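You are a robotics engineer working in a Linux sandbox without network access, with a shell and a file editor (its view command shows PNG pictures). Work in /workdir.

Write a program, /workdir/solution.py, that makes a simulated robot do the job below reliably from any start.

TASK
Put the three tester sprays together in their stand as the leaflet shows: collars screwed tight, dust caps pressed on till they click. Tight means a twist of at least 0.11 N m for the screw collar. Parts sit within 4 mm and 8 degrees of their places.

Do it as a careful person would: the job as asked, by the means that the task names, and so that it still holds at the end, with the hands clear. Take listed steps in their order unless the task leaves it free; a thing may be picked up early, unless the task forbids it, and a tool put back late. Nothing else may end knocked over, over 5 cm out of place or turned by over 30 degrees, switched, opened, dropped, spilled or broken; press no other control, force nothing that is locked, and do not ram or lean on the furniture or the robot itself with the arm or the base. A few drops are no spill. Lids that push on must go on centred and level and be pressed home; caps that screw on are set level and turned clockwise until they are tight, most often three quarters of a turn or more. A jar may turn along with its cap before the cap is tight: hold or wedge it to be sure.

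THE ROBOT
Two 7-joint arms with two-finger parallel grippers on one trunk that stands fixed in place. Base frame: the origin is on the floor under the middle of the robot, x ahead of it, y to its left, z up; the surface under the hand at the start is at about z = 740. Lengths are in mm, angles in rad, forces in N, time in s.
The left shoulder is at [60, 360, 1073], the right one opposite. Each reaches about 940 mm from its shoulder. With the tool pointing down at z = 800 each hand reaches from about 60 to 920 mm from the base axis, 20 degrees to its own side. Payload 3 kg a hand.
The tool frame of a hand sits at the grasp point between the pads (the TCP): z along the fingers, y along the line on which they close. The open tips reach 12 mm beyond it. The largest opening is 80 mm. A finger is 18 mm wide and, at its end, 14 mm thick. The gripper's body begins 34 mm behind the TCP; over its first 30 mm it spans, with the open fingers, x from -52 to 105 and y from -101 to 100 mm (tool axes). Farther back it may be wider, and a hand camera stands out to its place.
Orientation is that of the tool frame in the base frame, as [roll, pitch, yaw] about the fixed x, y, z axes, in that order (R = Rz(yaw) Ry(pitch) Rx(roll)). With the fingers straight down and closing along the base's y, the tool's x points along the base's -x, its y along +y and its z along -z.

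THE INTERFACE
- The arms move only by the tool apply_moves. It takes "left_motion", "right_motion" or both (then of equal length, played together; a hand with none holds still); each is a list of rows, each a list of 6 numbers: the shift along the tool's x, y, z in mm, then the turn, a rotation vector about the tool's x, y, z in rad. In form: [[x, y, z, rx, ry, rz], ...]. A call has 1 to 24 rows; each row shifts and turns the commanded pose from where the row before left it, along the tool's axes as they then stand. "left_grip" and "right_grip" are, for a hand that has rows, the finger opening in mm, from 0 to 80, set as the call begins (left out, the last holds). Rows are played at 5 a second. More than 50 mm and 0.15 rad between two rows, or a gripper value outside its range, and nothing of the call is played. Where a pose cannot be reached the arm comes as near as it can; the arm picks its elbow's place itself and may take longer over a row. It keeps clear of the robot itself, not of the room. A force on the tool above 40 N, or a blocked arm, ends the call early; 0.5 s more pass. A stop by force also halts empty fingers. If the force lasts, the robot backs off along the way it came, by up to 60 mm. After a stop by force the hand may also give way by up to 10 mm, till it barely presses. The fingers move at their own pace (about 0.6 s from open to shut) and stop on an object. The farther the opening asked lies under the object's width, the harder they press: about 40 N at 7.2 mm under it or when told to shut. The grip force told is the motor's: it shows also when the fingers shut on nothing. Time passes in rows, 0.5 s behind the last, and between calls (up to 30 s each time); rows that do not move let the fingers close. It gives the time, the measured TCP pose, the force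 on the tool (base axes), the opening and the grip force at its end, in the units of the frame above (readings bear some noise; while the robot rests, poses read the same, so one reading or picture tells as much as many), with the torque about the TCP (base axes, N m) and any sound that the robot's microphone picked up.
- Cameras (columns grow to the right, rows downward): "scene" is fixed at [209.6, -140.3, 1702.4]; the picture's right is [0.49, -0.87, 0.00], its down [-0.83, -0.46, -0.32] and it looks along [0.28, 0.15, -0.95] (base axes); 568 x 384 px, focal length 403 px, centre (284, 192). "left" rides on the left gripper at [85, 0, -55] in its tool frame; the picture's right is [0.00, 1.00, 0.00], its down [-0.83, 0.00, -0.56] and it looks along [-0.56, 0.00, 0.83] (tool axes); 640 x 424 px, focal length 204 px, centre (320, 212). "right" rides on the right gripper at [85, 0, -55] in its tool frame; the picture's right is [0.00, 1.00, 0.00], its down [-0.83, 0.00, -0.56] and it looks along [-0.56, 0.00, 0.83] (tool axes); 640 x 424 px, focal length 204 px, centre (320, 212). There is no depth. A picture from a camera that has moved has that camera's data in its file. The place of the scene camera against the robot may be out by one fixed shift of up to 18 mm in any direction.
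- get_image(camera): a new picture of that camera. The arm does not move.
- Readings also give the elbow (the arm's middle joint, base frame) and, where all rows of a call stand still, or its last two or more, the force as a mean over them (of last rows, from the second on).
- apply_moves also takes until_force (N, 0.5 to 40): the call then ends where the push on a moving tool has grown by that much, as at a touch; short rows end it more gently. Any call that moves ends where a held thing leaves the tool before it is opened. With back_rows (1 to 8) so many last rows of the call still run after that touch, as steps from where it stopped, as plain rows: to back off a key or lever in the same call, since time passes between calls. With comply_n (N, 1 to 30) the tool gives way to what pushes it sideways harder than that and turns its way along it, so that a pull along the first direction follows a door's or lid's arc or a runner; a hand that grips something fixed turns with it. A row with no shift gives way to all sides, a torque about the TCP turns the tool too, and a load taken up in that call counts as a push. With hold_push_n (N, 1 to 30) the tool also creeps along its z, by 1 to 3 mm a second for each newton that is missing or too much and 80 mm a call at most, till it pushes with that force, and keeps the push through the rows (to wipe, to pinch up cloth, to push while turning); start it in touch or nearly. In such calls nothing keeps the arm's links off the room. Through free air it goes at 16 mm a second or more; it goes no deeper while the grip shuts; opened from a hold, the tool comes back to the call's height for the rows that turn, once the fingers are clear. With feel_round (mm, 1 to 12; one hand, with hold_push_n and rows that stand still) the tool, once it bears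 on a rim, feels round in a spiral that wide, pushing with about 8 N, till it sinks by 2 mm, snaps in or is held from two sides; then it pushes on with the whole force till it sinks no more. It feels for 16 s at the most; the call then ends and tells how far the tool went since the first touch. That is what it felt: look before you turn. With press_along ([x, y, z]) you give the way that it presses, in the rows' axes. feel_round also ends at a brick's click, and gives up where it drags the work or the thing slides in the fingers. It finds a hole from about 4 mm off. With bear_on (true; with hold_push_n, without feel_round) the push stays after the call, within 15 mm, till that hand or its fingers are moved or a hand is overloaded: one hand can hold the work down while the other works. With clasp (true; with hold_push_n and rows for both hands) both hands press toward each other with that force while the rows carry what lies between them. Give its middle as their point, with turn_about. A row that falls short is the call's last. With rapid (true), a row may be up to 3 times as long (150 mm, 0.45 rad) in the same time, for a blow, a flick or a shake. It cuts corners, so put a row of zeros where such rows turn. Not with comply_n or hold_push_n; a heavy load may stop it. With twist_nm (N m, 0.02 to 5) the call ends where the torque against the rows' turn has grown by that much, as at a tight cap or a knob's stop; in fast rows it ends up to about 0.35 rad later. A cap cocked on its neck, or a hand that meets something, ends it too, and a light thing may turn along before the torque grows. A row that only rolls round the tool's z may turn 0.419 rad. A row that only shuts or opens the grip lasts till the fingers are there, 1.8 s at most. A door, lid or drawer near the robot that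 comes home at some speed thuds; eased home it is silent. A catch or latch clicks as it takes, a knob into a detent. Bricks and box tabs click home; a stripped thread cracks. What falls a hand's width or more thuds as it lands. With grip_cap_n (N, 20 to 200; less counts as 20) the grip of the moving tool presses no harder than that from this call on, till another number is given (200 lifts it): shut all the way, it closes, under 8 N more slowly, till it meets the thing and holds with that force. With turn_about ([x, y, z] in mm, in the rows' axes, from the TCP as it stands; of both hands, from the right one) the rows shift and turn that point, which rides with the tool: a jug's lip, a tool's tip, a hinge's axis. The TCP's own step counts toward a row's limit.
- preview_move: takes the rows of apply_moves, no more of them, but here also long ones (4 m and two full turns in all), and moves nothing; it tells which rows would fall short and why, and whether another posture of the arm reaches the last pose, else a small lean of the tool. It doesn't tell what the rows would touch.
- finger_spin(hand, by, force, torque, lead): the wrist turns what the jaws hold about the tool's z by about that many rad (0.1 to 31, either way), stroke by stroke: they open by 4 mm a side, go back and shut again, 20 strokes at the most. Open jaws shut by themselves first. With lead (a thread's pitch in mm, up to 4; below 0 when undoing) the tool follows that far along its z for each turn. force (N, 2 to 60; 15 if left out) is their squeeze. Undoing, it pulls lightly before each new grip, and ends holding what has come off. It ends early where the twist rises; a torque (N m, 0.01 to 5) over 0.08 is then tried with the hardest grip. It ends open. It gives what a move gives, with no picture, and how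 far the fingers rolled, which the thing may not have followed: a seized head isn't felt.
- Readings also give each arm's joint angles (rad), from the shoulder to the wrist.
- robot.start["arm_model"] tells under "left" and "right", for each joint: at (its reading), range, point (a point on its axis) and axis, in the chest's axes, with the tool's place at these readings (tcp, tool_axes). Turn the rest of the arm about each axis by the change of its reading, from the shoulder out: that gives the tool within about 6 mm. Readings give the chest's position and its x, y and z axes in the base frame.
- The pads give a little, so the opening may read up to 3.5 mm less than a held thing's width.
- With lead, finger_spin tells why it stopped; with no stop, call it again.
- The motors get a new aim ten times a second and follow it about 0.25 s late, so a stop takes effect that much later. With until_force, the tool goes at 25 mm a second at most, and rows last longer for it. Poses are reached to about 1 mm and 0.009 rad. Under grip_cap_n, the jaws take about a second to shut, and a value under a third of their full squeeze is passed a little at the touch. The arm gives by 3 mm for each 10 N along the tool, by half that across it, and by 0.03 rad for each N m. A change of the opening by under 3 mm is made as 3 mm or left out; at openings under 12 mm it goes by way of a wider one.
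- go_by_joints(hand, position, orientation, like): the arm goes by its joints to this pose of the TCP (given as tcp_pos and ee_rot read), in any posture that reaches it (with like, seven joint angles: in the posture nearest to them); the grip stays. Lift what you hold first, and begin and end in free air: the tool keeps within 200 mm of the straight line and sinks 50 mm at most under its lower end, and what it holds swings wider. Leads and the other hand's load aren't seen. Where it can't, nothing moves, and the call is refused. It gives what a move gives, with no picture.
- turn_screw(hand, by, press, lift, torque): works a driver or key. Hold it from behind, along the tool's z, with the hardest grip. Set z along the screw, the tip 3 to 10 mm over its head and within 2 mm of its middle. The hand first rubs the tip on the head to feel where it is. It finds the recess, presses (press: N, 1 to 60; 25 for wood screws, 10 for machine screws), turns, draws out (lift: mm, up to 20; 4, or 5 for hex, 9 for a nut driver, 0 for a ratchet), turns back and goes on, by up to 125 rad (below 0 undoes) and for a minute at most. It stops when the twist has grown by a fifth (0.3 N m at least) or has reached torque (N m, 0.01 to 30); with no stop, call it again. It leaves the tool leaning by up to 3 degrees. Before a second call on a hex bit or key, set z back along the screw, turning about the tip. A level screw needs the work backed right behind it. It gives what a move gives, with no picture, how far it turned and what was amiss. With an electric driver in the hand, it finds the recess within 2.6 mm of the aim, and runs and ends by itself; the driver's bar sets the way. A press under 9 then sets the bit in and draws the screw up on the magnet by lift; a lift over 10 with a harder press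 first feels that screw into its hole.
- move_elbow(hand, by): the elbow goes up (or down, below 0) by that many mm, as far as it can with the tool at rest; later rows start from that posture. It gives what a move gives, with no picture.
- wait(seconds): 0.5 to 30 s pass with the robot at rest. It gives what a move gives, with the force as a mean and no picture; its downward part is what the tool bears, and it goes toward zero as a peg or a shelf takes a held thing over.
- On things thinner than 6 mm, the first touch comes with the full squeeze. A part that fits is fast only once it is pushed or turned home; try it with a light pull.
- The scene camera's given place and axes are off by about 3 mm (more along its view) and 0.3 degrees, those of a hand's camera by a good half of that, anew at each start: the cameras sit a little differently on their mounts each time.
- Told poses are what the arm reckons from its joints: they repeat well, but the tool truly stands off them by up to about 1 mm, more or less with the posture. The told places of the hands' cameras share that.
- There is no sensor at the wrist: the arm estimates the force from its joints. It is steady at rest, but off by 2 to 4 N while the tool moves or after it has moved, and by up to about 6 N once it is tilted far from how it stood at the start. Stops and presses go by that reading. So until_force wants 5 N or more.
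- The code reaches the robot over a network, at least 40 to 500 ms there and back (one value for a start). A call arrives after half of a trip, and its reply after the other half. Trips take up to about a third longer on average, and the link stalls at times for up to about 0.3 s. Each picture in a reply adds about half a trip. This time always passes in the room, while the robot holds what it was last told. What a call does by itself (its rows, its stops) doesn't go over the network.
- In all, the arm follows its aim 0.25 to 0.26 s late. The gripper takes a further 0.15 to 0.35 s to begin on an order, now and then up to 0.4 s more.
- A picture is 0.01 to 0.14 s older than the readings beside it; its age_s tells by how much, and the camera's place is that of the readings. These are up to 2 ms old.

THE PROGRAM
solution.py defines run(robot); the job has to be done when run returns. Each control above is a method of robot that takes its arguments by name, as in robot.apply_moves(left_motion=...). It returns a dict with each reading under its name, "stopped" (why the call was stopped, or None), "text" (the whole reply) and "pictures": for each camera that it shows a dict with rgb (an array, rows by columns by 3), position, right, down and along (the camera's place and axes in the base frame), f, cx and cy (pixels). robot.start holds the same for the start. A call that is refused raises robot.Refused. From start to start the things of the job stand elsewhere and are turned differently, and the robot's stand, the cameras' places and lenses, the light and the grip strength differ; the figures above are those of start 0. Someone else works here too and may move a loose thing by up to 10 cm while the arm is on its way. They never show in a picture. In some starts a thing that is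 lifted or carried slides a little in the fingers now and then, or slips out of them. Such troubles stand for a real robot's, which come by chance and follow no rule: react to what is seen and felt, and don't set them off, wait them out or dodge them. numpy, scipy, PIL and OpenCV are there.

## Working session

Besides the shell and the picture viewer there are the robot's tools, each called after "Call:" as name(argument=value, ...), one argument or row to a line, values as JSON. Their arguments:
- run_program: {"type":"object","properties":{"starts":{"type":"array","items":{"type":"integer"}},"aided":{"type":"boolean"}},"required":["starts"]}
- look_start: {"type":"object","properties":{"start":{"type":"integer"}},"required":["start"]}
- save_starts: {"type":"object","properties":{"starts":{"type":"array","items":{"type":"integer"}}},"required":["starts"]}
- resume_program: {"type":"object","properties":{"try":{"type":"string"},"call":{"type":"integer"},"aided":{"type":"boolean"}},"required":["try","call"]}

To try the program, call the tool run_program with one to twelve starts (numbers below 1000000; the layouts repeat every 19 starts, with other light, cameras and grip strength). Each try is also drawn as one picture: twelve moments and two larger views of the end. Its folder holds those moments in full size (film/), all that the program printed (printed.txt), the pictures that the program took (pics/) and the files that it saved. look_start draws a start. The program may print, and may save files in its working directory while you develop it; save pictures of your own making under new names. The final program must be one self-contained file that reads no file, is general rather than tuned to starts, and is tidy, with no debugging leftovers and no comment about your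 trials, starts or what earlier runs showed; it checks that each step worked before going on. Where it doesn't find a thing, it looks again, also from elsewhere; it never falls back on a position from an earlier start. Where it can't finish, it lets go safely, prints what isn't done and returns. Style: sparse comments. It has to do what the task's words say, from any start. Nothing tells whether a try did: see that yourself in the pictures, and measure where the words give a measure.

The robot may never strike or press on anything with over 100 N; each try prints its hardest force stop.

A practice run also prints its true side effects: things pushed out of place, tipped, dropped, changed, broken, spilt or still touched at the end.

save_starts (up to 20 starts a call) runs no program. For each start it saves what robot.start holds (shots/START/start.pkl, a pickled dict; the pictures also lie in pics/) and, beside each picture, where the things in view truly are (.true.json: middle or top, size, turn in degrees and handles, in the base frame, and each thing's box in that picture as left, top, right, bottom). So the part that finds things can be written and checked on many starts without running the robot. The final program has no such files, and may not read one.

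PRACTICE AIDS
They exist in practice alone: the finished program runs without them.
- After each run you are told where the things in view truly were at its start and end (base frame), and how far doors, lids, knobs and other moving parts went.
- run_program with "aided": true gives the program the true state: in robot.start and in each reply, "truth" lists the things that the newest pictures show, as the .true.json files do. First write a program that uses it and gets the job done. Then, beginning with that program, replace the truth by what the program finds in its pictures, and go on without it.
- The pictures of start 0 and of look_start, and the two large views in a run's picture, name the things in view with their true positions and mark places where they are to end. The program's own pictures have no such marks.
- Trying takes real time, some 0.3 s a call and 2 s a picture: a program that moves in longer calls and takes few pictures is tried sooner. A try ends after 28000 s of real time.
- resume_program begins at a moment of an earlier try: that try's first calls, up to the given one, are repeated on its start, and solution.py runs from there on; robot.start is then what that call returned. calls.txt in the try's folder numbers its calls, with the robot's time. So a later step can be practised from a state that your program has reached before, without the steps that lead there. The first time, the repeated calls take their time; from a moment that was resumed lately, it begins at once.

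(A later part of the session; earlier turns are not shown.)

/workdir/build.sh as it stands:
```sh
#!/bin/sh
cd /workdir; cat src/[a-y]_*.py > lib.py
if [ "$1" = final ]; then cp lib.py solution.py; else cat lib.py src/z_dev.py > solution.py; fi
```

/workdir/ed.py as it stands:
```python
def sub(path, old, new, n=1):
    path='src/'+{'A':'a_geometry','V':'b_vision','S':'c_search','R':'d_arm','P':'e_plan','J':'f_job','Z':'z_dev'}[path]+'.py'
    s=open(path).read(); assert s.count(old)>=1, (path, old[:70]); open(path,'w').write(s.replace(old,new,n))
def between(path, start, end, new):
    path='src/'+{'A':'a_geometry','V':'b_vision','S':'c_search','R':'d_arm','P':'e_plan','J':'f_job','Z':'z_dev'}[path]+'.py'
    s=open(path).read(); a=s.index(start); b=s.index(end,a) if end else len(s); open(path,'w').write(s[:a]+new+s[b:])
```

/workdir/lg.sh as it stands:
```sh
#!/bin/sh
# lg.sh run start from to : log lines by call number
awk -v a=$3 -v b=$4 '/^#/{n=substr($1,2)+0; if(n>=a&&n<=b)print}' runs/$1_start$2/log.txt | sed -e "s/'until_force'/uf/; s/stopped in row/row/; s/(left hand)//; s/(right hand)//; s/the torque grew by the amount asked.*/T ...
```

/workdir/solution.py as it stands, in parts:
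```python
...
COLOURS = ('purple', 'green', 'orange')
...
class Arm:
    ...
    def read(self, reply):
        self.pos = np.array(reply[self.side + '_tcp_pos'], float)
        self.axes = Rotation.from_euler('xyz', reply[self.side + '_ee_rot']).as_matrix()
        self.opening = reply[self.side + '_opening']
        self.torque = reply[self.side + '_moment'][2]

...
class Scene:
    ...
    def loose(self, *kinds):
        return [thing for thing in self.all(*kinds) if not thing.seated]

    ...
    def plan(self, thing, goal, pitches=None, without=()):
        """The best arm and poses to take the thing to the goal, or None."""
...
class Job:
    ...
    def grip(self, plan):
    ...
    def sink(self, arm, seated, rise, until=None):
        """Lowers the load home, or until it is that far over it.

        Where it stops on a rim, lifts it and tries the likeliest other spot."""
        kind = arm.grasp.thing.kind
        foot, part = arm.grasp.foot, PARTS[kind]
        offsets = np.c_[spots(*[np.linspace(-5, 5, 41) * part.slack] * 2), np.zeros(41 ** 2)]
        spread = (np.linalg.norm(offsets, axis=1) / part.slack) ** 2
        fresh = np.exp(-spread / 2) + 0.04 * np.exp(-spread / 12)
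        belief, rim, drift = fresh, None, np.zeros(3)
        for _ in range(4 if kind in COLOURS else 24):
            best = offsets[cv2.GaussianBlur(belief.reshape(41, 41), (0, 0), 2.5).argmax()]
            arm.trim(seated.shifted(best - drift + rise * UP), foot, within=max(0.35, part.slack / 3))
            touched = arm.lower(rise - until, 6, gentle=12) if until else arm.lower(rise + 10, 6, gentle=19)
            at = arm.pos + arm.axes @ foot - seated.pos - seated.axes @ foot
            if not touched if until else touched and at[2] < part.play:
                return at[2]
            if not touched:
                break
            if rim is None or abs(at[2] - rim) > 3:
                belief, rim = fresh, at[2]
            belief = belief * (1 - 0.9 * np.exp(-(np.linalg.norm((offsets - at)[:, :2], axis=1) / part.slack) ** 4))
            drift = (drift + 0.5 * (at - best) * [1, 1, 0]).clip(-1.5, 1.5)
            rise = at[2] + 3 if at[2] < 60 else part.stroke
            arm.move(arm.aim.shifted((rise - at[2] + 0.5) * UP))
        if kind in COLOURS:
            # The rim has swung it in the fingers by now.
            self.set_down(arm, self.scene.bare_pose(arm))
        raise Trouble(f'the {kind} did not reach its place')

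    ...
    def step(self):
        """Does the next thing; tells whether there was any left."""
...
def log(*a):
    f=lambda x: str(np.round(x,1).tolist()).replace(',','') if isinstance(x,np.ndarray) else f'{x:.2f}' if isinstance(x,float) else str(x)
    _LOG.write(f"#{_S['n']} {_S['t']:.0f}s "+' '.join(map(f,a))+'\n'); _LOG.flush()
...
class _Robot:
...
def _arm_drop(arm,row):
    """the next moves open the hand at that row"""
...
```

```bash
cd /workdir && ./lg.sh 024 34 373 400 150 | grep -v presence | cut -c1-140 | head -14; ./lg.sh 024 34 225 298 150 | grep -E "PICK|inhand|locate (collar|stand)|TOUCH|SINK|trim" | cut -c1-140 | head -50; cat src/b_vision.py
```

```text
#375 686s   trim [567.4 -124.0] off [-0.5 0.1]
#376 688s     r 8 {uf: 6} [568.1 -124.0 896.2] yaw -2.798 F [-0.2 -1.5 -0.5] Mz -0.01 op 27.00 row 7 : TOUCH
#377 690s     r 1 {'grip': 36.0} [567.1 -124.1 896.1] yaw -2.798 F [0.0 -1.7 -1.6] Mz 0.01 op 36.00 
#379 691s   locate cap 1 True n 69 sh 0.64 0.65 d [-0.2 0.5] -3.2 at [568.9 -123.1 874.0] 
#379 691s PRESS  real 1549
#380 693s     r 1 {'grip': 0.0} [567.1 -124.1 939.9] yaw -2.798 F [0.6 -1.6 -1.6] Mz -0.07 op 0.00 
#382 696s     r 9 {uf: 18} [569.6 -122.8 917.4] yaw -2.796 F [1.2 -1.6 -0.4] Mz 0.00 op 0.00 heard: snap | row 8 : TOUCH
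#383 697s PUSH_SIGN  real 1558
#384 700s     r 12 {'grip': 60.0} [488.9 -10.9 834.3] yaw -3.059 F [1.8 -0.7 -1.7] Mz 0.05 op 59.60 
#385 700s   locate sign 1 True n 80 sh 0.87 0.88 d [-0.8 -0.9] -0.0 at [465.2 -13.9 750.0] 
#386 705s     r 16 {uf: 8} [489.2 -10.8 765.4] yaw -3.058 F [1.1 -2.2 0.2] Mz 0.13 op 59.60 
#387 707s     r 7 {uf: 10} [471.4 -15.8 765.0] yaw 3.014 F [1.3 -1.9 -1.4] Mz -0.05 op 59.60 
#390 710s   locate sign 1 True n 82 sh 0.89 0.90 d [-0.1 4.5] 1.2 at [453.1 -14.0 750.0] 
#390 710s PICK sign right cost 16 at [453. -14. 750.] yaw -96 pitch -72 to [527. -46. 750.] seat real 1572
#241 495s PICK cap left cost 0 at [374. -13. 740.] yaw -40 pitch 0 to [567.  32. 874.] seat real 1165
#252 520s   inhand cap n dfoot [0.9 0.0 0.8] dpitch 0.0 before  after 
#252 520s   locate stand 1 True n 673 sh 0.74 0.74 d [0.3 -1.3] -0.0 at [555.0 -47.3 740.0] 
#254 524s   inhand cap n dfoot [-0.2 0.0 0.2] dpitch 0.0 before  after 
#254 524s   locate stand 2 True n 1301 sh 0.68 0.65 d [0.2 0.6] -0.1 at [555.2 -46.7 740.0] 
#254 524s   locate collar 2 True n 103 sh 0.79 0.88 d [0.9 -0.8] 0.0 at [568.2 30.6 857.0] 
#254 524s SINK  real 1208
#256 527s   trim [568.9 30.2] off [-0.1 0.3]
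#257 529s     l 13 {uf: 6} [569.7 29.7 903.2] yaw 2.616 F [1.5 -0.1 -0.8] Mz -0.06 op 26.60 row 9 : TOUCH
#260 532s   trim [568.3 30.6] off [-0.2 0.1]
#261 534s     l 8 {uf: 6} [568.1 30.1 902.7] yaw 2.616 F [0.4 0.3 -1.8] Mz 0.01 op 26.60 row 4 : TOUCH
#264 536s   trim [569.0 31.2] off [0.1 0.1]
#265 538s     l 8 {uf: 6} [569.0 31.1 902.9] yaw 2.616 F [1.1 0.7 -1.6] Mz 0.03 op 26.60 row 4 : TOUCH
#267 540s   trim [568.6 29.6] off [0.0 0.3]
#268 541s     l 8 {uf: 6} [568.4 29.4 896.4] yaw 2.616 F [1.1 0.5 -1.4] Mz 0.03 op 26.60 row 6 : TOUCH
#274 549s     l 9 {uf: 18} [568.0 28.6 917.3] yaw 2.616 F [2.7 0.3 1.7] Mz 0.07 op 0.00 heard: snap | row 9 : TOUCH
#275 550s PICK cap left cost 1 at [ 449. -292.  740.] yaw -30 pitch 0 to [568. -47. 874.] seat real 1256
#285 568s   inhand cap n dfoot [0.7 0.0 1.4] dpitch 0.0 before  after 
#285 568s   locate stand 1 True n 890 sh 0.80 0.81 d [-0.6 -0.2] 0.1 at [554.6 -46.9 740.0] 
#287 572s   inhand cap n dfoot [0.3 0.0 -0.5] dpitch 0.0 before  after 
#287 572s   locate stand 2 True n 1593 sh 0.74 0.66 d [0.4 0.2] -0.1 at [554.9 -46.7 740.0] 
#287 572s   locate collar 2 True n 97 sh 0.92 0.94 d [1.2 -0.0] 0.0 at [568.0 -46.7 857.0] 
#287 572s SINK  real 1295
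#289 575s   trim [569.2 -47.7] off [0.3 -0.7]
#290 578s     l 13 {uf: 6} [569.3 -48.5 896.7] yaw 2.445 F [2.3 0.2 -0.4] Mz -0.04 op 26.50 row 12 : TOUCH
#296 586s     l 9 {uf: 18} [569.1 -48.6 917.3] yaw 2.438 F [1.6 -0.2 1.4] Mz -0.07 op 0.00 heard: snap | row 9 : TOUCH
#297 587s PICK cap right cost 2 at [ 507. -274.  740.] yaw 10 pitch 0 to [ 567. -125.  874.] seat real 1323


# ---------------------------------------------------------------- pictures

CONTRAST = {'purple': (0, -1, 1), 'green': (-0.7, 1, -0.3), 'orange': (1, 0, -1), 'teal': (-1, 0.5, 0.5),
            'yellow': (0.4, 0.6, -1), 'black': (-0.5, -0.3, -0.2), 'white': (0.2, 0.2, 0.6),
            'wood': (0.2, 0.7, -1), 'mouth': (-0.4, -0.4, -0.2)}


def tones_of(rgb):
    """Colour masks, after a white balance on the grey palm at the picture's foot and then on the table."""
    red, green, blue = np.moveaxis(np.log(cv2.GaussianBlur(rgb, (0, 0), 0.6) + 6), -1, 0)
    a, b, light = red - green, green - blue, rgb.max(-1)
    a -= np.median(a[-15:]) + 0.02
    b -= np.median(b[-15:])
    brown, level = (abs(a - 0.25) < 0.1) & (abs(b - a) < 0.1), 110.0
    if brown.sum() > 8000:
        a -= np.median(a[brown]) - 0.24
        b -= np.median(b[brown]) - 0.25
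        level = np.median(light[brown])
    teal = (a < -0.33) & (abs(b + 0.05) < 0.17)
    black = ((light < 0.3 * level) | (light < 0.75 * level) & (abs(a + 0.02) < 0.13) & (abs(b) < 0.16)) & ~teal
    tones = {'purple': (a > 0.05) & (b < -0.25) & (light > 0.2 * level), 'green': (a < -0.22) & (b > 0.15),
             'orange': (a > 0.31) & (b > 0.5), 'yellow': (a > -0.05) & (a < 0.3) & (b > 0.4 + a),
             'teal': teal, 'black': black, 'table': (a > 0.11) & (a < 0.42) & (abs(b - a) < 0.11) & ~black,
             'wood': (a > 0.08) & (a < 0.5) & (b > a + 0.1) & (b < a + 0.5),
             'mouth': light < 0.6 * cv2.dilate(light, np.ones((9, 9))),
             'white': (abs(a + 0.01) < 0.09) & (abs(b - 0.03) < 0.15) & (light > 0.8 * level)}
    return {name: mask.astype(np.float32) for name, mask in tones.items()}


def sample(image, pixels):
    pixels = np.clip(pixels - 0.5, -9, 9999).astype(np.float32)
    return cv2.remap(image, pixels, None, cv2.INTER_LINEAR, borderValue=0)


def camera_frame(picture):
    return np.array(picture['position'], float), np.array([picture[k] for k in ('right', 'down', 'along')], float).T


class View:
    """A hand camera's picture; mount is that camera's correction (shift and turn, tool axes)."""

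    def __init__(self, picture, pos, axes, opening, mount, load=None):
        self.rgb = np.asarray(picture['rgb'], np.float32)
        self.tones = tones_of(self.rgb)
        self.focal, self.centre = picture['f'], np.array([picture['cx'], picture['cy']], float)
        self.told_eye, self.told_axes = camera_frame(picture)
        self.hand = Thing('hand', pos, solids=hand_shape(opening), axes=axes)
        self.opening = opening
        self.remount(mount)
        self.carry(load)

    def carry(self, load):
        self.load, self.carried = load, [self.hand, load] if load else [self.hand]
        self.open = np.float32(~self.cover(self.carried, grow=3))

    def remount(self, mount):
        self.eye = self.told_eye + self.hand.axes @ mount[:3]
        self.axes = turn(self.hand.axes @ mount[3:]) @ self.told_axes

    def project(self, points):
        seen = (points - self.eye) @ self.axes
        depth = seen[..., 2:]
        return np.where(depth > 5, self.centre + self.focal * seen[..., :2] / depth.clip(min=5), -1e4)

    def ray(self, pixel):
        return self.axes @ np.append((pixel - self.centre) / self.focal, 1)

    def cover(self, things, grow=0, tone=None):
        mask = np.zeros(self.rgb.shape[:2], np.uint8)
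        for thing in things:
            for solid in thing.solids:
                if tone is None or solid.tone == tone:
                    seen = (thing.world(solid.points) - self.eye) @ self.axes
                    if seen[:, 2].max() > 10:
                        pixels = self.centre - 0.5 + self.focal * seen[:, :2] / seen[:, 2:].clip(min=10)
                        hull = cv2.convexHull(np.round(pixels * 8).astype(np.int32))
                        cv2.fillConvexPoly(mask, hull, 1, shift=3)
        if grow:
            mask = cv2.dilate(mask, cv2.getStructuringElement(cv2.MORPH_ELLIPSE, (2 * grow + 1,) * 2))
        return mask > 0

    def outline(self, thing, others):
        """Points of the thing's silhouette that should show, with their outward normals in the picture."""
        pieces = [(t, s) for t in dict.fromkeys([thing, *self.carried, *others]) for s in t.solids]
        found = []
        for solid in thing.solids:
            pixels = self.project(thing.world(solid.points))
            if solid.tone is None or pixels.min() < -3000:
                continue
            hull = cv2.convexHull(pixels.astype(np.float32), returnPoints=False)[:, 0]
            closed = np.append(hull, hull[0])
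            steps = np.diff(pixels[closed], axis=0)
            run = np.append(0, np.cumsum(np.linalg.norm(steps, axis=1)))
            marks = np.arange(0.5, run[-1], max(1.5, run[-1] / 120))
            side = np.searchsorted(run, marks) - 1
            share = ((marks - run[side]) / np.diff(run)[side])[:, None]
            points = solid.points[closed[side]] * (1 - share) + solid.points[closed[side + 1]] * share
            normals = steps[side] @ [[0, -1], [1, 0]] / np.diff(run)[side, None]
            spots = thing.world(points)
            margin = normals @ self.axes[:, :2].T * ((spots - self.eye) @ self.axes[:, 2:] * 2.5 / self.focal)
            at = self.project(spots)
            shows = (at > 4).all(1) & (at < np.array(self.rgb.shape[1::-1]) - 4).all(1)
            rays = spots - self.eye
            rays /= np.linalg.norm(rays, axis=1)[:, None]
            for owner, other in pieces:
                way = owner.world(other.middle) - self.eye
                if other is solid and owner is thing or \
                        not (way @ way - (rays @ way) ** 2 < (other.radius + 5) ** 2).any():
                    continue
                eye, outside = owner.local(self.eye), owner.local(spots + margin)
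                beyond = eye + (outside - eye) * (4 if other.tone == solid.tone else 0.96)
                shows &= ~other.cuts(eye, beyond)
                shows &= ~other.cuts(eye, eye + (owner.local(spots - margin) - eye) * 0.96)
            if shows.any():
                found.append((solid.tone, points[shows], normals[shows]))
        return found

    def edges(self, thing, outline, reach):
        """Seeks an outline in the picture: points found, normals, where their edges lie, number sought."""
        steps = np.arange(-reach - 2, reach + 2.1, 0.5)
        matched, total = [(np.zeros((0, 3)), np.zeros((0, 2)), np.zeros((0, 2)))], 0
        for tone, points, normals in outline:
            start = self.project(thing.world(points))
            path = start[:, None] + steps[:, None] * normals[:, None]
            level = cv2.GaussianBlur(sample(self.rgb, path) @ np.float32(CONTRAST[tone]), (5, 1), 1.0)
            inside = sample(self.tones[tone], path)
            fall = level[:, 3:-5] - level[:, 5:-3]
            fits = np.maximum(inside[:, :-8], inside[:, 2:-6]) * (1.2 - inside[:, 8:])
            peak = (fall >= level[:, 2:-6] - level[:, 4:-4]) & (fall > level[:, 4:-4] - level[:, 6:-2])
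            merit = fall * fits * peak * np.exp(-0.5 * (steps[4:-4] / reach) ** 2)
            best, rows = merit.argmax(1) + 4, np.arange(len(points))
            before, top, after = (level[rows, best + k - 1] - level[rows, best + k + 1] for k in (-1, 0, 1))
            shift = steps[best] + 0.25 * (after - before) / np.maximum(2 * top - before - after, 1e-6)
            good = merit.max(1) > 2.5
            matched.append((points[good], normals[good], (start + shift[:, None] * normals)[good]))
            total += len(points)
        points, normals, pixels = (np.vstack(part) for part in zip(*matched))
        return points, normals, pixels, total

    def presence(self, thing, others):
        """How many of the thing's outline points should show, and the share of them with its colour inside."""
        depths = np.array([[[2.5]], [[5.0]]])
        votes = [sample(self.tones[tone], self.project(thing.world(points)) - depths * normals).max(0)
                 for tone, points, normals in self.outline(thing, others)]
        votes = np.concatenate(votes or [[]])
        return len(votes), votes.sum() / max(len(votes), 1)


# Outline points that match, their share of those that should, that share in the last picture alone,
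# and a measure that ranks matches by both their extent and their closeness.
Match = collections.namedtuple('Match', 'points share latest merit')


def misfit(view, thing, edges):
    points, normals, pixels, _ = edges
    return ((view.project(thing.world(points)) - pixels) * normals).sum(1)


def fit(thing, views, others, moves, reaches=(7, 4, 2.5, 2.5), about=(0, 0, 0)):
    """Lays the thing's outline on the pictures. moves: rows of (shift, turn), each scaled to its likely size."""
    moves = np.array(moves, float)
    axes, pivot = thing.axes, thing.world(about)
    amounts = np.zeros(len(moves))

    def put(amounts):
        move = amounts @ moves
        thing.axes = turn(move[3:]) @ axes
        thing.pos = pivot + move[:3] - thing.axes @ about

    def residuals(amounts):
        put(amounts)
        return np.concatenate([misfit(v, thing, e) for v, e in zip(views, edges)] + [amounts * 0.7])

    for reach in reaches:
        edges = [view.edges(thing, view.outline(thing, others), reach) for view in views]
        amounts = least_squares(residuals, amounts, loss='soft_l1' if reach > 3 else 'cauchy', f_scale=0.7,
                                max_nfev=15).x
        put(amounts)
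    errors = [abs(misfit(v, thing, e)) for v, e in zip(views, edges)]
    close, sought = [int((error < 1.2).sum()) for error in errors], max(1, sum(e[3] for e in edges))
    merit = np.exp(-3 * np.concatenate(errors) ** 2).sum() ** 2 / sought
    return Match(sum(close), sum(close) / sought, (close[-1] + 4) / (edges[-1][3] + 4), merit)


def shifts(*vectors):
    return [np.r_[v, 0, 0, 0] for v in vectors]


def turns(*vectors):
    return [np.r_[0, 0, 0, v] for v in vectors]


SLIDE = shifts((20, 0, 0), (0, 20, 0))
SWIVEL = SLIDE + turns((0, 0, 0.4))
TUMBLE = SWIVEL + shifts(8 * UP) + turns((0.2, 0, 0), (0, 0.2, 0))


def sideways(view):
    """The moves that a single picture shows well."""
    return shifts(8 * view.hand.axes[:, 1], (1.5 if view.hand.axes[2, 2] < -0.5 else 0.2) * UP) + turns(0.05 * UP)


PAD_FACE = (9.0, 1.0, 9.27, -4.55, 10.05)


def calibrate(views):
    """Finds how a camera truly sits from the near faces of its hand's pads; None if they don't show."""
    x, inner, outer, back, tip = PAD_FACE
    likely = np.array([1.6] * 3 + [0.0023] * 3)

    def pad_outline(view):
        found = []
        for side in (-1, 1):
            corners = np.array([(x, side * (view.opening / 2 + y), z)
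                                for y, z in ((outer, back), (outer, tip), (inner, tip))])
            pixels = view.project(view.hand.world(corners))
            for a, b, count in ((0, 1, 14), (1, 2, 9)):
                normal = (pixels[b] - pixels[a]) @ [[0, -1], [1, 0]]
                normal *= np.sign(normal @ (pixels[1] - pixels.mean(0))) / norm(normal)
                points = corners[a] + np.linspace(0.2, 0.8, count)[:, None] * (corners[b] - corners[a])
                found.append(('black', points, np.tile(normal, (count, 1))))
        return found

    def residuals(amounts):
        for view in views:
            view.remount(amounts * likely)
        return np.concatenate([misfit(v, v.hand, e) for v, e in zip(views, edges)] + [amounts * 0.5])

    amounts = np.zeros(6)
    for reach in (10, 7, 4, 2.5, 2.5):
        edges = [view.edges(view.hand, pad_outline(view), reach) for view in views]
        amounts = least_squares(residuals, amounts, loss='soft_l1' if reach > 3 else 'cauchy', f_scale=0.5).x
        close = (abs(residuals(amounts)) < 0.8).sum() / sum(e[3] for e in edges)
    return amounts * likely if close > 0.6 else None
```

```bash
cd /workdir && PYTHONPATH=. python3 - <<'E'
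from ed import *
sub('J',"range(4 if kind in COLOURS else 24)","range(4 if kind in COLOURS else 40)")
E
cat > exp_inj.py <<'E'
class _Done(Exception): pass
def run(robot):
    robot=_Robot(robot); job=_S['job']=Job(robot); sc=job.scene
    rng=np.random.default_rng(int(abs(robot.start['left_tcp_pos'][0]*1000+robot.start['pictures']['left']['rgb'].sum()))+SEED)
    todo={k:int(rng.integers(0,3)) for k in KINDS}; grip=job.grip; step=job.step
    def g(plan):
        plan.arm.__dict__.pop('follow',None)
        grip(plan); k='bottle' if plan.thing.kind in COLOURS else plan.thing.kind
        if k in todo and plan.goal.seated:
            todo[k]-=1
            if todo[k]==-1: _arm_drop(plan.arm,int(rng.integers(3,17))+4*(k=='pump'))
    def s():
        if not sc.loose(*(COLOURS if KINDS[-1]=='bottle' else KINDS[-1:])): raise _Done
        return step()
    job.grip=g; job.step=s
    try: job.run()
    except _Done: print('DONE')
    except Exception: log(_tb.format_exc()); print(_tb.format_exc().splitlines()[-1][:200])
    log('END real %.0f'%(_time.time()-_S['t0']))
E
./build.sh; (echo "SEED=0; KINDS=('bottle','pump')"; cat exp_inj.py) >> solution.py; python3 -c "import ast;ast.parse(open('solution.py').read())"
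```

```text
(no output)
```

Call:
run_program(
  starts=[0,2,4,6,8,10,12,14],
  aided=true,
)

```text
start 0: the program ran to its end; ended at 568 s after 245 calls; force stops 0; side effects: none; picture: runs/025_start0/film.png
truly, at the start (base frame, mm): tester stand middle [631.0, 16.0, 758.0], turned 87.0 degrees; purple spray bottle middle [341.0, -138.0, 799.0], turned 78.0 degrees; mist pump middle [553.0, 233.0, 823.0], turned -91.0 degrees; green spray bottle middle [376.0, -37.0, 799.0], turned -89.0 degrees; mist pump middle [601.0, 232.0, 823.0], turned -91.0 degrees; orange spray bottle middle [466.0, -211.0, 799.0], turned 98.0 degrees; mist pump middle [649.0, 231.0, 823.0], turned -91.0 degrees; tester sign middle [446.0, 23.0, 767.0], turned -96.0 degrees; screw collar middle [373.0, 122.0, 752.0], turned -48.0 degrees; dust cap middle [506.0, -23.0, 756.0], turned 160.0 degrees; screw collar middle [364.0, 218.0, 752.0], turned 85.0 degrees; dust cap middle [531.0, -133.0, 756.0], turned 21.0 degrees; screw collar middle [471.0, -107.0, 752.0], turned -121.0 degrees; dust cap middle [510.0, 79.0, 756.0], turned 140.0 degrees; pump holder middle [601.0, 232.0, 801.0], turned -91.0 degrees; cistern blocks carton middle [549.0, 315.0, 749.0], turned -90.0 degrees
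truly, at the end (base frame, mm): tester stand middle [631.0, 16.0, 758.0], turned 87.0 degrees; purple spray bottle middle [614.0, -61.0, 809.0], turned 87.0 degrees; mist pump middle [615.0, -61.0, 829.0], turned 76.0 degrees; green spray bottle middle [618.0, 17.0, 809.0], turned -93.0 degrees; mist pump middle [715.0, 159.0, 748.0], turned -6.0 degrees; orange spray bottle middle [623.0, 95.0, 809.0], turned 86.0 degrees; mist pump middle [619.0, 18.0, 829.0], turned 87.0 degrees; tester sign middle [446.0, 23.0, 767.0], turned -96.0 degrees; screw collar middle [373.0, 122.0, 752.0], turned -48.0 degrees; dust cap middle [506.0, -23.0, 756.0], turned 160.0 degrees; screw collar middle [364.0, 218.0, 752.0], turned 85.0 degrees; dust cap middle [531.0, -133.0, 756.0], turned 21.0 degrees; screw collar middle [471.0, -107.0, 752.0], turned -121.0 degrees; dust cap middle [510.0, 79.0, 756.0], turned 140.0 degrees; green mailer front wall middle [375.0, 595.0, 741.0], turned to 0.0 degrees (shut 90.0, open 0.0); green mailer right front ear middle [376.0, 492.0, 741.0], turned to -0.0 degrees (shut 90.0, open 0.0)
truly, parts that move: green mailer front wall turns from 90 (shut) to 0 (open) degrees: 0 at the start, 0 to 0 on the way, 0 at the end; green mailer right front ear turns from 90 (shut) to 0 (open) degrees: -0 at the start, -0 to -0 on the way, -0 at the end
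Trouble: the left arm was stopped: the held thing left the tool.
Trouble: the left arm was stopped: stopped in row 8 (left hand): the held thing left the tool; the commanded pose is now the measured one.
Trouble: the left arm was stopped: the held thing left the tool.
Trouble: no way to take the pump to its place.
Trouble: no way to take the pump to its place.
Trouble: no way to take the pump to its place.
Not done: 1 x sign, 3 x cap, 3 x collar, 1 x pump

start 2: the program ran to its end; ended at 493 s after 210 calls; force stops 0; side effects: none; picture: runs/025_start2/film.png
truly, at the start (base frame, mm): tester stand middle [655.0, -72.0, 758.0], turned -92.0 degrees; purple spray bottle middle [731.0, -237.0, 799.0], turned -109.0 degrees; mist pump middle [672.0, 103.0, 823.0], turned -91.0 degrees; green spray bottle middle [758.0, 23.0, 799.0], turned 175.0 degrees; mist pump middle [720.0, 102.0, 823.0], turned -91.0 degrees; orange spray bottle middle [440.0, -182.0, 799.0], turned -79.0 degrees; mist pump middle [768.0, 101.0, 823.0], turned -91.0 degrees; tester sign middle [522.0, -18.0, 767.0], turned -92.0 degrees; screw collar middle [584.0, 174.0, 752.0], turned -54.0 degrees; dust cap middle [546.0, -240.0, 756.0], turned 117.0 degrees; screw collar middle [460.0, 53.0, 752.0], turned -29.0 degrees; dust cap middle [769.0, -154.0, 756.0], turned -42.0 degrees; screw collar middle [767.0, 174.0, 752.0], turned 116.0 degrees; dust cap middle [482.0, -255.0, 756.0], turned -153.0 degrees; laundry bar carton middle [509.0, 265.0, 749.0], turned -90.0 degrees; cistern blocks carton middle [649.0, 265.0, 749.0], turned -90.0 degrees
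truly, at the end (base frame, mm): tester stand middle [655.0, -72.0, 758.0], turned -92.0 degrees; purple spray bottle middle [671.0, 5.0, 809.0], turned -93.0 degrees; mist pump middle [669.0, -73.0, 829.0], turned -94.0 degrees; green spray bottle middle [669.0, -73.0, 809.0], turned 87.0 degrees; mist pump middle [672.0, 5.0, 829.0], turned -92.0 degrees; orange spray bottle middle [666.0, -150.0, 809.0], turned -93.0 degrees; mist pump middle [666.0, -150.0, 829.0], turned -91.0 degrees; tester sign middle [522.0, -18.0, 767.0], turned -92.0 degrees; screw collar middle [584.0, 174.0, 752.0], turned -54.0 degrees; dust cap middle [546.0, -240.0, 756.0], turned 117.0 degrees; screw collar middle [460.0, 53.0, 752.0], turned -29.0 degrees; dust cap middle [496.0, 136.0, 756.0], turned -21.0 degrees; screw collar middle [448.0, -14.0, 752.0], turned 166.0 degrees; dust cap middle [482.0, -255.0, 756.0], turned -153.0 degrees; sign holder middle [522.0, -18.0, 749.0], turned -2.0 degrees; pump holder middle [719.0, 102.0, 801.0], turned -92.0 degrees
truly, parts that move: green mailer front wall turns from 90 (shut) to 0 (open) degrees: 0 at the start, 0 to 0 on the way, 0 at the end; green mailer left front ear turns from 90 (shut) to 0 (open) degrees: -0 at the start, -0 to -0 on the way, -0 at the end; green mailer right front ear turns from 90 (shut) to 0 (open) degrees: -0 at the start, -0 to -0 on the way, -0 at the end
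Trouble: the right arm was stopped: the held thing left the tool.
Trouble: the left arm was stopped: the held thing left the tool.
DONE

start 4: the program ran to its end; ended at 364 s after 165 calls; force stops 0; side effects: none; picture: runs/025_start4/film.png
truly, at the start (base frame, mm): tester stand middle [682.0, -91.0, 758.0], turned -105.0 degrees; purple spray bottle middle [441.0, -273.0, 799.0], turned -49.0 degrees; mist pump middle [629.0, 189.0, 823.0], turned -93.0 degrees; green spray bottle middle [750.0, -293.0, 799.0], turned -131.0 degrees; mist pump middle [677.0, 187.0, 823.0], turned -93.0 degrees; orange spray bottle middle [512.0, -240.0, 799.0], turned 71.0 degrees; mist pump middle [725.0, 185.0, 823.0], turned -93.0 degrees; tester sign middle [536.0, -34.0, 767.0], turned -113.0 degrees; screw collar middle [463.0, 154.0, 752.0], turned -146.0 degrees; dust cap middle [582.0, -256.0, 756.0], turned -147.0 degrees; screw collar middle [589.0, 102.0, 752.0], turned 63.0 degrees; dust cap middle [638.0, -257.0, 756.0], turned -23.0 degrees; screw collar middle [423.0, 22.0, 752.0], turned 155.0 degrees; dust cap middle [447.0, -124.0, 756.0], turned -42.0 degrees; pump holder middle [677.0, 187.0, 801.0], turned -93.0 degrees; laundry bar carton middle [509.0, 265.0, 749.0], turned -90.0 degrees
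truly, at the end (base frame, mm): tester stand middle [682.0, -91.0, 758.0], turned -105.0 degrees; purple spray bottle middle [713.0, -19.0, 809.0], turned 75.0 degrees; mist pump middle [713.0, -19.0, 829.0], turned -105.0 degrees; green spray bottle middle [694.0, -94.0, 809.0], turned -105.0 degrees; mist pump middle [693.0, -93.0, 829.0], turned -103.0 degrees; orange spray bottle middle [674.0, -170.0, 809.0], turned 74.0 degrees; mist pump middle [674.0, -169.0, 829.0], turned -105.0 degrees; tester sign middle [536.0, -34.0, 767.0], turned -113.0 degrees; dust cap middle [582.0, -256.0, 756.0], turned -147.0 degrees; screw collar middle [589.0, 102.0, 752.0], turned 63.0 degrees; dust cap middle [638.0, -257.0, 756.0], turned -23.0 degrees; screw collar middle [423.0, 22.0, 752.0], turned 155.0 degrees; dust cap middle [447.0, -124.0, 756.0], turned -42.0 degrees; sign holder middle [536.0, -34.0, 749.0], turned -23.0 degrees; tester spray leaflet middle [943.0, 8.0, 873.0], turned -107.0 degrees; pump holder middle [677.0, 187.0, 801.0], turned -93.0 degrees
truly, parts that move: green mailer front wall turns from 90 (shut) to 0 (open) degrees: 0 at the start, 0 to 0 on the way, 0 at the end; green mailer left front ear turns from 90 (shut) to 0 (open) degrees: -0 at the start, -0 to -0 on the way, -0 at the end; green mailer right front ear turns from 90 (shut) to 0 (open) degrees: -0 at the start, -0 to -0 on the way, -0 at the end
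Trouble: the right arm was stopped: stopped in row 2 (right hand): the held thing left the tool; the commanded pose is now the measured one.
Trouble: the right arm was stopped: the held thing left the tool.
Trouble: the left arm was stopped: the held thing left the tool.
DONE

start 6: the program ran to its end; ended at 508 s after 244 calls; force stops 0; side effects: none; picture: runs/025_start6/film.png
truly, at the start (base frame, mm): tester stand middle [602.0, 125.0, 758.0], turned -88.0 degrees; purple spray bottle middle [408.0, 38.0, 799.0], turned 51.0 degrees; mist pump middle [510.0, 316.0, 823.0], turned -93.0 degrees; green spray bottle middle [642.0, -64.0, 799.0], turned -157.0 degrees; mist pump middle [558.0, 313.0, 823.0], turned -93.0 degrees; orange spray bottle middle [472.0, -36.0, 799.0], turned 150.0 degrees; mist pump middle [606.0, 311.0, 823.0], turned -93.0 degrees; tester sign middle [481.0, 107.0, 767.0], turned -89.0 degrees; screw collar middle [783.0, 314.0, 752.0], turned 20.0 degrees; dust cap middle [425.0, 293.0, 756.0], turned 150.0 degrees; screw collar middle [420.0, -102.0, 752.0], turned 35.0 degrees; dust cap middle [409.0, 211.0, 756.0], turned 131.0 degrees; screw collar middle [511.0, -120.0, 752.0], turned 38.0 degrees; dust cap middle [731.0, 154.0, 756.0], turned 162.0 degrees; pump holder middle [558.0, 313.0, 801.0], turned -93.0 degrees; laundry bar carton middle [459.0, 415.0, 749.0], turned -90.0 degrees
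truly, at the end (base frame, mm): tester stand middle [602.0, 125.0, 758.0], turned -88.0 degrees; purple spray bottle middle [612.0, 202.0, 809.0], turned 92.0 degrees; mist pump middle [611.0, 202.0, 829.0], turned -88.0 degrees; green spray bottle middle [615.0, 126.0, 809.0], turned 92.0 degrees; mist pump middle [522.0, 166.0, 748.0], turned 12.0 degrees; orange spray bottle middle [617.0, 47.0, 809.0], turned 92.0 degrees; mist pump middle [614.0, 125.0, 829.0], turned -89.0 degrees; tester sign middle [481.0, 107.0, 767.0], turned -89.0 degrees; screw collar middle [783.0, 314.0, 752.0], turned 20.0 degrees; dust cap middle [425.0, 293.0, 756.0], turned 150.0 degrees; screw collar middle [420.0, -102.0, 752.0], turned 35.0 degrees; dust cap middle [409.0, 211.0, 756.0], turned 131.0 degrees; screw collar middle [511.0, -120.0, 752.0], turned 38.0 degrees; dust cap middle [601.0, -104.0, 756.0], turned 131.0 degrees; green mailer right front ear middle [426.0, 592.0, 741.0], turned to -0.0 degrees (shut 90.0, open 0.0); green mailer front wall middle [425.0, 695.0, 741.0], turned to 0.0 degrees (shut 90.0, open 0.0)
truly, parts that move: green mailer right front ear turns from 90 (shut) to 0 (open) degrees: -0 at the start, -0 to -0 on the way, -0 at the end; green mailer front wall turns from 90 (shut) to 0 (open) degrees: 0 at the start, 0 to 0 on the way, 0 at the end; green mailer right inner wall turns from 90 (shut) to 0 (open) degrees: 0 at the start, 0 to 0 on the way, 0 at the end
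Trouble: the left arm was stopped: the held thing left the tool.
Trouble: the left arm was stopped: the held thing left the tool.
Trouble: no way to take the pump to its place.
Trouble: no way to take the pump to its place.
Trouble: no way to take the pump to its place.
Not done: 1 x sign, 3 x cap, 3 x collar, 1 x pump

start 8: the program ran to its end; ended at 497 s after 225 calls; force stops 0; side effects: none; picture: runs/025_start8/film.png
truly, at the start (base frame, mm): tester stand middle [662.0, -88.0, 758.0], turned -90.0 degrees; purple spray bottle middle [648.0, -250.0, 799.0], turned -13.0 degrees; mist pump middle [655.0, 99.0, 823.0], turned -87.0 degrees; green spray bottle middle [727.0, -263.0, 799.0], turned -140.0 degrees; mist pump middle [703.0, 102.0, 823.0], turned -87.0 degrees; orange spray bottle middle [494.0, -272.0, 799.0], turned -108.0 degrees; mist pump middle [751.0, 104.0, 823.0], turned -87.0 degrees; tester sign middle [548.0, -70.0, 767.0], turned -114.0 degrees; screw collar middle [478.0, 117.0, 752.0], turned -161.0 degrees; dust cap middle [466.0, -129.0, 756.0], turned 131.0 degrees; screw collar middle [563.0, -217.0, 752.0], turned 22.0 degrees; dust cap middle [804.0, -292.0, 756.0], turned 11.0 degrees; screw collar middle [562.0, 142.0, 752.0], turned 30.0 degrees; dust cap middle [436.0, -196.0, 756.0], turned -90.0 degrees; sign holder middle [548.0, -70.0, 749.0], turned -24.0 degrees; laundry bar carton middle [509.0, 215.0, 749.0], turned -90.0 degrees
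truly, at the end (base frame, mm): tester stand middle [662.0, -88.0, 758.0], turned -90.0 degrees; purple spray bottle middle [675.0, -10.0, 809.0], turned 91.0 degrees; mist pump middle [674.0, -11.0, 829.0], turned -90.0 degrees; green spray bottle middle [675.0, -88.0, 809.0], turned 89.0 degrees; mist pump middle [675.0, -88.0, 829.0], turned -79.0 degrees; orange spray bottle middle [675.0, -165.0, 809.0], turned -91.0 degrees; mist pump middle [676.0, -164.0, 829.0], turned -90.0 degrees; tester sign middle [548.0, -70.0, 767.0], turned -114.0 degrees; screw collar middle [478.0, 117.0, 752.0], turned -161.0 degrees; dust cap middle [466.0, -129.0, 756.0], turned 131.0 degrees; screw collar middle [563.0, -217.0, 752.0], turned 22.0 degrees; dust cap middle [481.0, -1.0, 756.0], turned 91.0 degrees; dust cap middle [436.0, -196.0, 756.0], turned -90.0 degrees; sign holder middle [548.0, -70.0, 749.0], turned -24.0 degrees; tester spray leaflet middle [907.0, -49.0, 873.0], turned -91.0 degrees; pump holder middle [703.0, 102.0, 801.0], turned -87.0 degrees
truly, parts that move: green mailer left front ear turns from 90 (shut) to 0 (open) degrees: -0 at the start, -0 to -0 on the way, -0 at the end; green mailer front wall turns from 90 (shut) to 0 (open) degrees: 0 at the start, 0 to 0 on the way, 0 at the end; green mailer right inner wall turns from 90 (shut) to 0 (open) degrees: 0 at the start, 0 to 0 on the way, 0 at the end
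Trouble: the right arm was stopped: the held thing left the tool.
Trouble: the left arm was stopped: the held thing left the tool.
DONE

start 10: the program ran to its end; ended at 489 s after 198 calls; force stops 0; side effects: none; picture: runs/025_start10/film.png
truly, at the start (base frame, mm): tester stand middle [604.0, -31.0, 758.0], turned -91.0 degrees; purple spray bottle middle [729.0, -30.0, 799.0], turned 178.0 degrees; mist pump middle [599.0, 187.0, 823.0], turned -89.0 degrees; green spray bottle middle [710.0, -153.0, 799.0], turned 97.0 degrees; mist pump middle [647.0, 188.0, 823.0], turned -89.0 degrees; orange spray bottle middle [421.0, 77.0, 799.0], turned -146.0 degrees; mist pump middle [695.0, 189.0, 823.0], turned -89.0 degrees; tester sign middle [507.0, 18.0, 767.0], turned -92.0 degrees; screw collar middle [452.0, 147.0, 752.0], turned -76.0 degrees; dust cap middle [763.0, -209.0, 756.0], turned -165.0 degrees; screw collar middle [494.0, 222.0, 752.0], turned 61.0 degrees; dust cap middle [435.0, -43.0, 756.0], turned -134.0 degrees; screw collar middle [434.0, -122.0, 752.0], turned 170.0 degrees; dust cap middle [503.0, -205.0, 756.0], turned -105.0 degrees; pump holder middle [647.0, 188.0, 801.0], turned -89.0 degrees; laundry bar carton middle [459.0, 315.0, 749.0], turned -90.0 degrees
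truly, at the end (base frame, mm): tester stand middle [604.0, -31.0, 758.0], turned -91.0 degrees; purple spray bottle middle [618.0, 47.0, 809.0], turned -91.0 degrees; mist pump middle [618.0, 48.0, 829.0], turned 75.0 degrees; green spray bottle middle [617.0, -30.0, 809.0], turned 89.0 degrees; mist pump middle [615.0, -108.0, 829.0], turned -83.0 degrees; orange spray bottle middle [615.0, -108.0, 809.0], turned -91.0 degrees; mist pump middle [617.0, -30.0, 829.0], turned -111.0 degrees; tester sign middle [507.0, 18.0, 767.0], turned -92.0 degrees; screw collar middle [452.0, 147.0, 752.0], turned -76.0 degrees; dust cap middle [763.0, -209.0, 756.0], turned -165.0 degrees; screw collar middle [494.0, 222.0, 752.0], turned 61.0 degrees; screw collar middle [434.0, -122.0, 752.0], turned 170.0 degrees; dust cap middle [503.0, -205.0, 756.0], turned -105.0 degrees; sign holder middle [507.0, 18.0, 749.0], turned -2.0 degrees; pump holder middle [666.0, 150.0, 801.0], turned -61.0 degrees; tester spray leaflet middle [888.0, 56.0, 873.0], turned -94.0 degrees
truly, parts that move: green mailer front wall turns from 90 (shut) to 0 (open) degrees: 0 at the start, 0 to 0 on the way, 0 at the end; green mailer right front ear turns from 90 (shut) to 0 (open) degrees: -0 at the start, -0 to -0 on the way, -0 at the end
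Trouble: the right arm was stopped: the held thing left the tool.
Trouble: the left arm was stopped: the held thing left the tool.
Trouble: the pump is not where it was.
DONE

start 12: the program ran to its end; ended at 548 s after 236 calls; force stops 0; side effects: none; picture: runs/025_start12/film.png
truly, at the start (base frame, mm): tester stand middle [610.0, -129.0, 758.0], turned -98.0 degrees; purple spray bottle middle [742.0, -312.0, 799.0], turned 46.0 degrees; mist pump middle [576.0, 129.0, 823.0], turned -110.0 degrees; green spray bottle middle [708.0, -43.0, 799.0], turned 88.0 degrees; mist pump middle [621.0, 112.0, 823.0], turned -110.0 degrees; orange spray bottle middle [644.0, -313.0, 799.0], turned -111.0 degrees; mist pump middle [666.0, 96.0, 823.0], turned -110.0 degrees; tester sign middle [489.0, -31.0, 767.0], turned -98.0 degrees; screw collar middle [503.0, -262.0, 752.0], turned -117.0 degrees; dust cap middle [458.0, 96.0, 756.0], turned 158.0 degrees; screw collar middle [390.0, -290.0, 752.0], turned 146.0 degrees; dust cap middle [388.0, 6.0, 756.0], turned 141.0 degrees; screw collar middle [496.0, -157.0, 752.0], turned 66.0 degrees; dust cap middle [423.0, -95.0, 756.0], turned -17.0 degrees; pump holder middle [621.0, 112.0, 801.0], turned -110.0 degrees; cistern blocks carton middle [599.0, 215.0, 749.0], turned -90.0 degrees
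truly, at the end (base frame, mm): tester stand middle [610.0, -129.0, 758.0], turned -98.0 degrees; purple spray bottle middle [633.0, -53.0, 809.0], turned 82.0 degrees; mist pump middle [633.0, -52.0, 829.0], turned -99.0 degrees; green spray bottle middle [622.0, -130.0, 809.0], turned 82.0 degrees; mist pump middle [620.0, -131.0, 829.0], turned -100.0 degrees; orange spray bottle middle [610.0, -207.0, 809.0], turned -98.0 degrees; mist pump middle [668.0, 96.0, 823.0], turned -95.0 degrees; tester sign middle [489.0, -31.0, 767.0], turned -98.0 degrees; screw collar middle [503.0, -262.0, 752.0], turned -117.0 degrees; dust cap middle [458.0, 96.0, 756.0], turned 158.0 degrees; dust cap middle [388.0, 6.0, 756.0], turned 141.0 degrees; screw collar middle [496.0, -157.0, 752.0], turned 66.0 degrees; dust cap middle [423.0, -95.0, 756.0], turned -17.0 degrees; pump holder middle [621.0, 112.0, 801.0], turned -110.0 degrees; cistern blocks carton middle [599.0, 215.0, 749.0], turned -90.0 degrees; tester spray leaflet middle [870.0, -30.0, 873.0], turned -85.0 degrees
truly, parts that move: green mailer left front ear turns from 90 (shut) to 0 (open) degrees: -0 at the start, -0 to -0 on the way, -0 at the end; green mailer front wall turns from 90 (shut) to 0 (open) degrees: 0 at the start, 0 to 0 on the way, 0 at the end; green mailer left outer wall turns from 90 (shut) to 0 (open) degrees: -0 at the start, -0 to -0 on the way, -0 at the end; green mailer left wall top turns from 90 (shut) to 0 (open) degrees: 0 at the start, 0 to 0 on the way, 0 at the end
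Trouble: the right arm was stopped: stopped in row 6 (right hand): the held thing left the tool; the commanded pose is now the measured one.
Trouble: the right arm was stopped: the held thing left the tool.
Trouble: the right arm was stopped: stopped in row 2 (right hand): the held thing left the tool; the commanded pose is now the measured one.
Trouble: the right arm was stopped: stopped in row 6 (right hand): the held thing left the tool; the commanded pose is now the measured one.
AttributeError: 'NoneType' object has no attribute 'thing'

start 14: the program ran to its end; ended at 430 s after 220 calls; force stops 0; side effects: none; picture: runs/025_start14/film.png
truly, at the start (base frame, mm): tester stand middle [655.0, -66.0, 758.0], turned -91.0 degrees; purple spray bottle middle [537.0, -273.0, 799.0], turned 116.0 degrees; mist pump middle [628.0, 105.0, 823.0], turned -85.0 degrees; green spray bottle middle [795.0, -299.0, 799.0], turned -144.0 degrees; mist pump middle [676.0, 109.0, 823.0], turned -85.0 degrees; orange spray bottle middle [487.0, -177.0, 799.0], turned 130.0 degrees; mist pump middle [724.0, 113.0, 823.0], turned -85.0 degrees; tester sign middle [527.0, -26.0, 767.0], turned -98.0 degrees; screw collar middle [771.0, 15.0, 752.0], turned 43.0 degrees; dust cap middle [626.0, -272.0, 756.0], turned 106.0 degrees; screw collar middle [553.0, 104.0, 752.0], turned -24.0 degrees; dust cap middle [564.0, -177.0, 756.0], turned 123.0 degrees; screw collar middle [630.0, 207.0, 752.0], turned -85.0 degrees; dust cap middle [432.0, -245.0, 756.0], turned -141.0 degrees; pump holder middle [676.0, 109.0, 801.0], turned -85.0 degrees; cistern blocks carton middle [649.0, 265.0, 749.0], turned -90.0 degrees
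truly, at the end (base frame, mm): tester stand middle [655.0, -66.0, 758.0], turned -91.0 degrees; purple spray bottle middle [669.0, 12.0, 809.0], turned 89.0 degrees; mist pump middle [669.0, 12.0, 829.0], turned -91.0 degrees; green spray bottle middle [668.0, -66.0, 809.0], turned -91.0 degrees; mist pump middle [667.0, -66.0, 829.0], turned -97.0 degrees; orange spray bottle middle [666.0, -143.0, 809.0], turned 89.0 degrees; mist pump middle [665.0, -143.0, 829.0], turned -107.0 degrees; tester sign middle [527.0, -26.0, 767.0], turned -98.0 degrees; screw collar middle [771.0, 15.0, 752.0], turned 43.0 degrees; dust cap middle [626.0, -272.0, 756.0], turned 106.0 degrees; screw collar middle [480.0, 105.0, 752.0], turned -64.0 degrees; dust cap middle [564.0, -177.0, 756.0], turned 123.0 degrees; screw collar middle [630.0, 207.0, 752.0], turned -85.0 degrees; dust cap middle [432.0, -245.0, 756.0], turned -141.0 degrees; sign holder middle [527.0, -26.0, 749.0], turned -8.0 degrees; pump holder middle [675.0, 109.0, 801.0], turned -85.0 degrees
truly, parts that move: green mailer front wall turns from 90 (shut) to 0 (open) degrees: 0 at the start, 0 to 0 on the way, 0 at the end; green mailer left front ear turns from 90 (shut) to 0 (open) degrees: -0 at the start, -0 to -0 on the way, -0 at the end; green mailer right front ear turns from 90 (shut) to 0 (open) degrees: -0 at the start, -0 to -0 on the way, -0 at the end; green mailer right outer wall turns from 90 (shut) to 0 (open) degrees: -0 at the start, -0 to -0 on the way, -0 at the end; green mailer left outer wall turns from 90 (shut) to 0 (open) degrees: -0 at the start, -0 to -0 on the way, -0 at the end
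Trouble: the right arm was stopped: the held thing left the tool.
Trouble: the left arm was stopped: the held thing left the tool.
DONE
```

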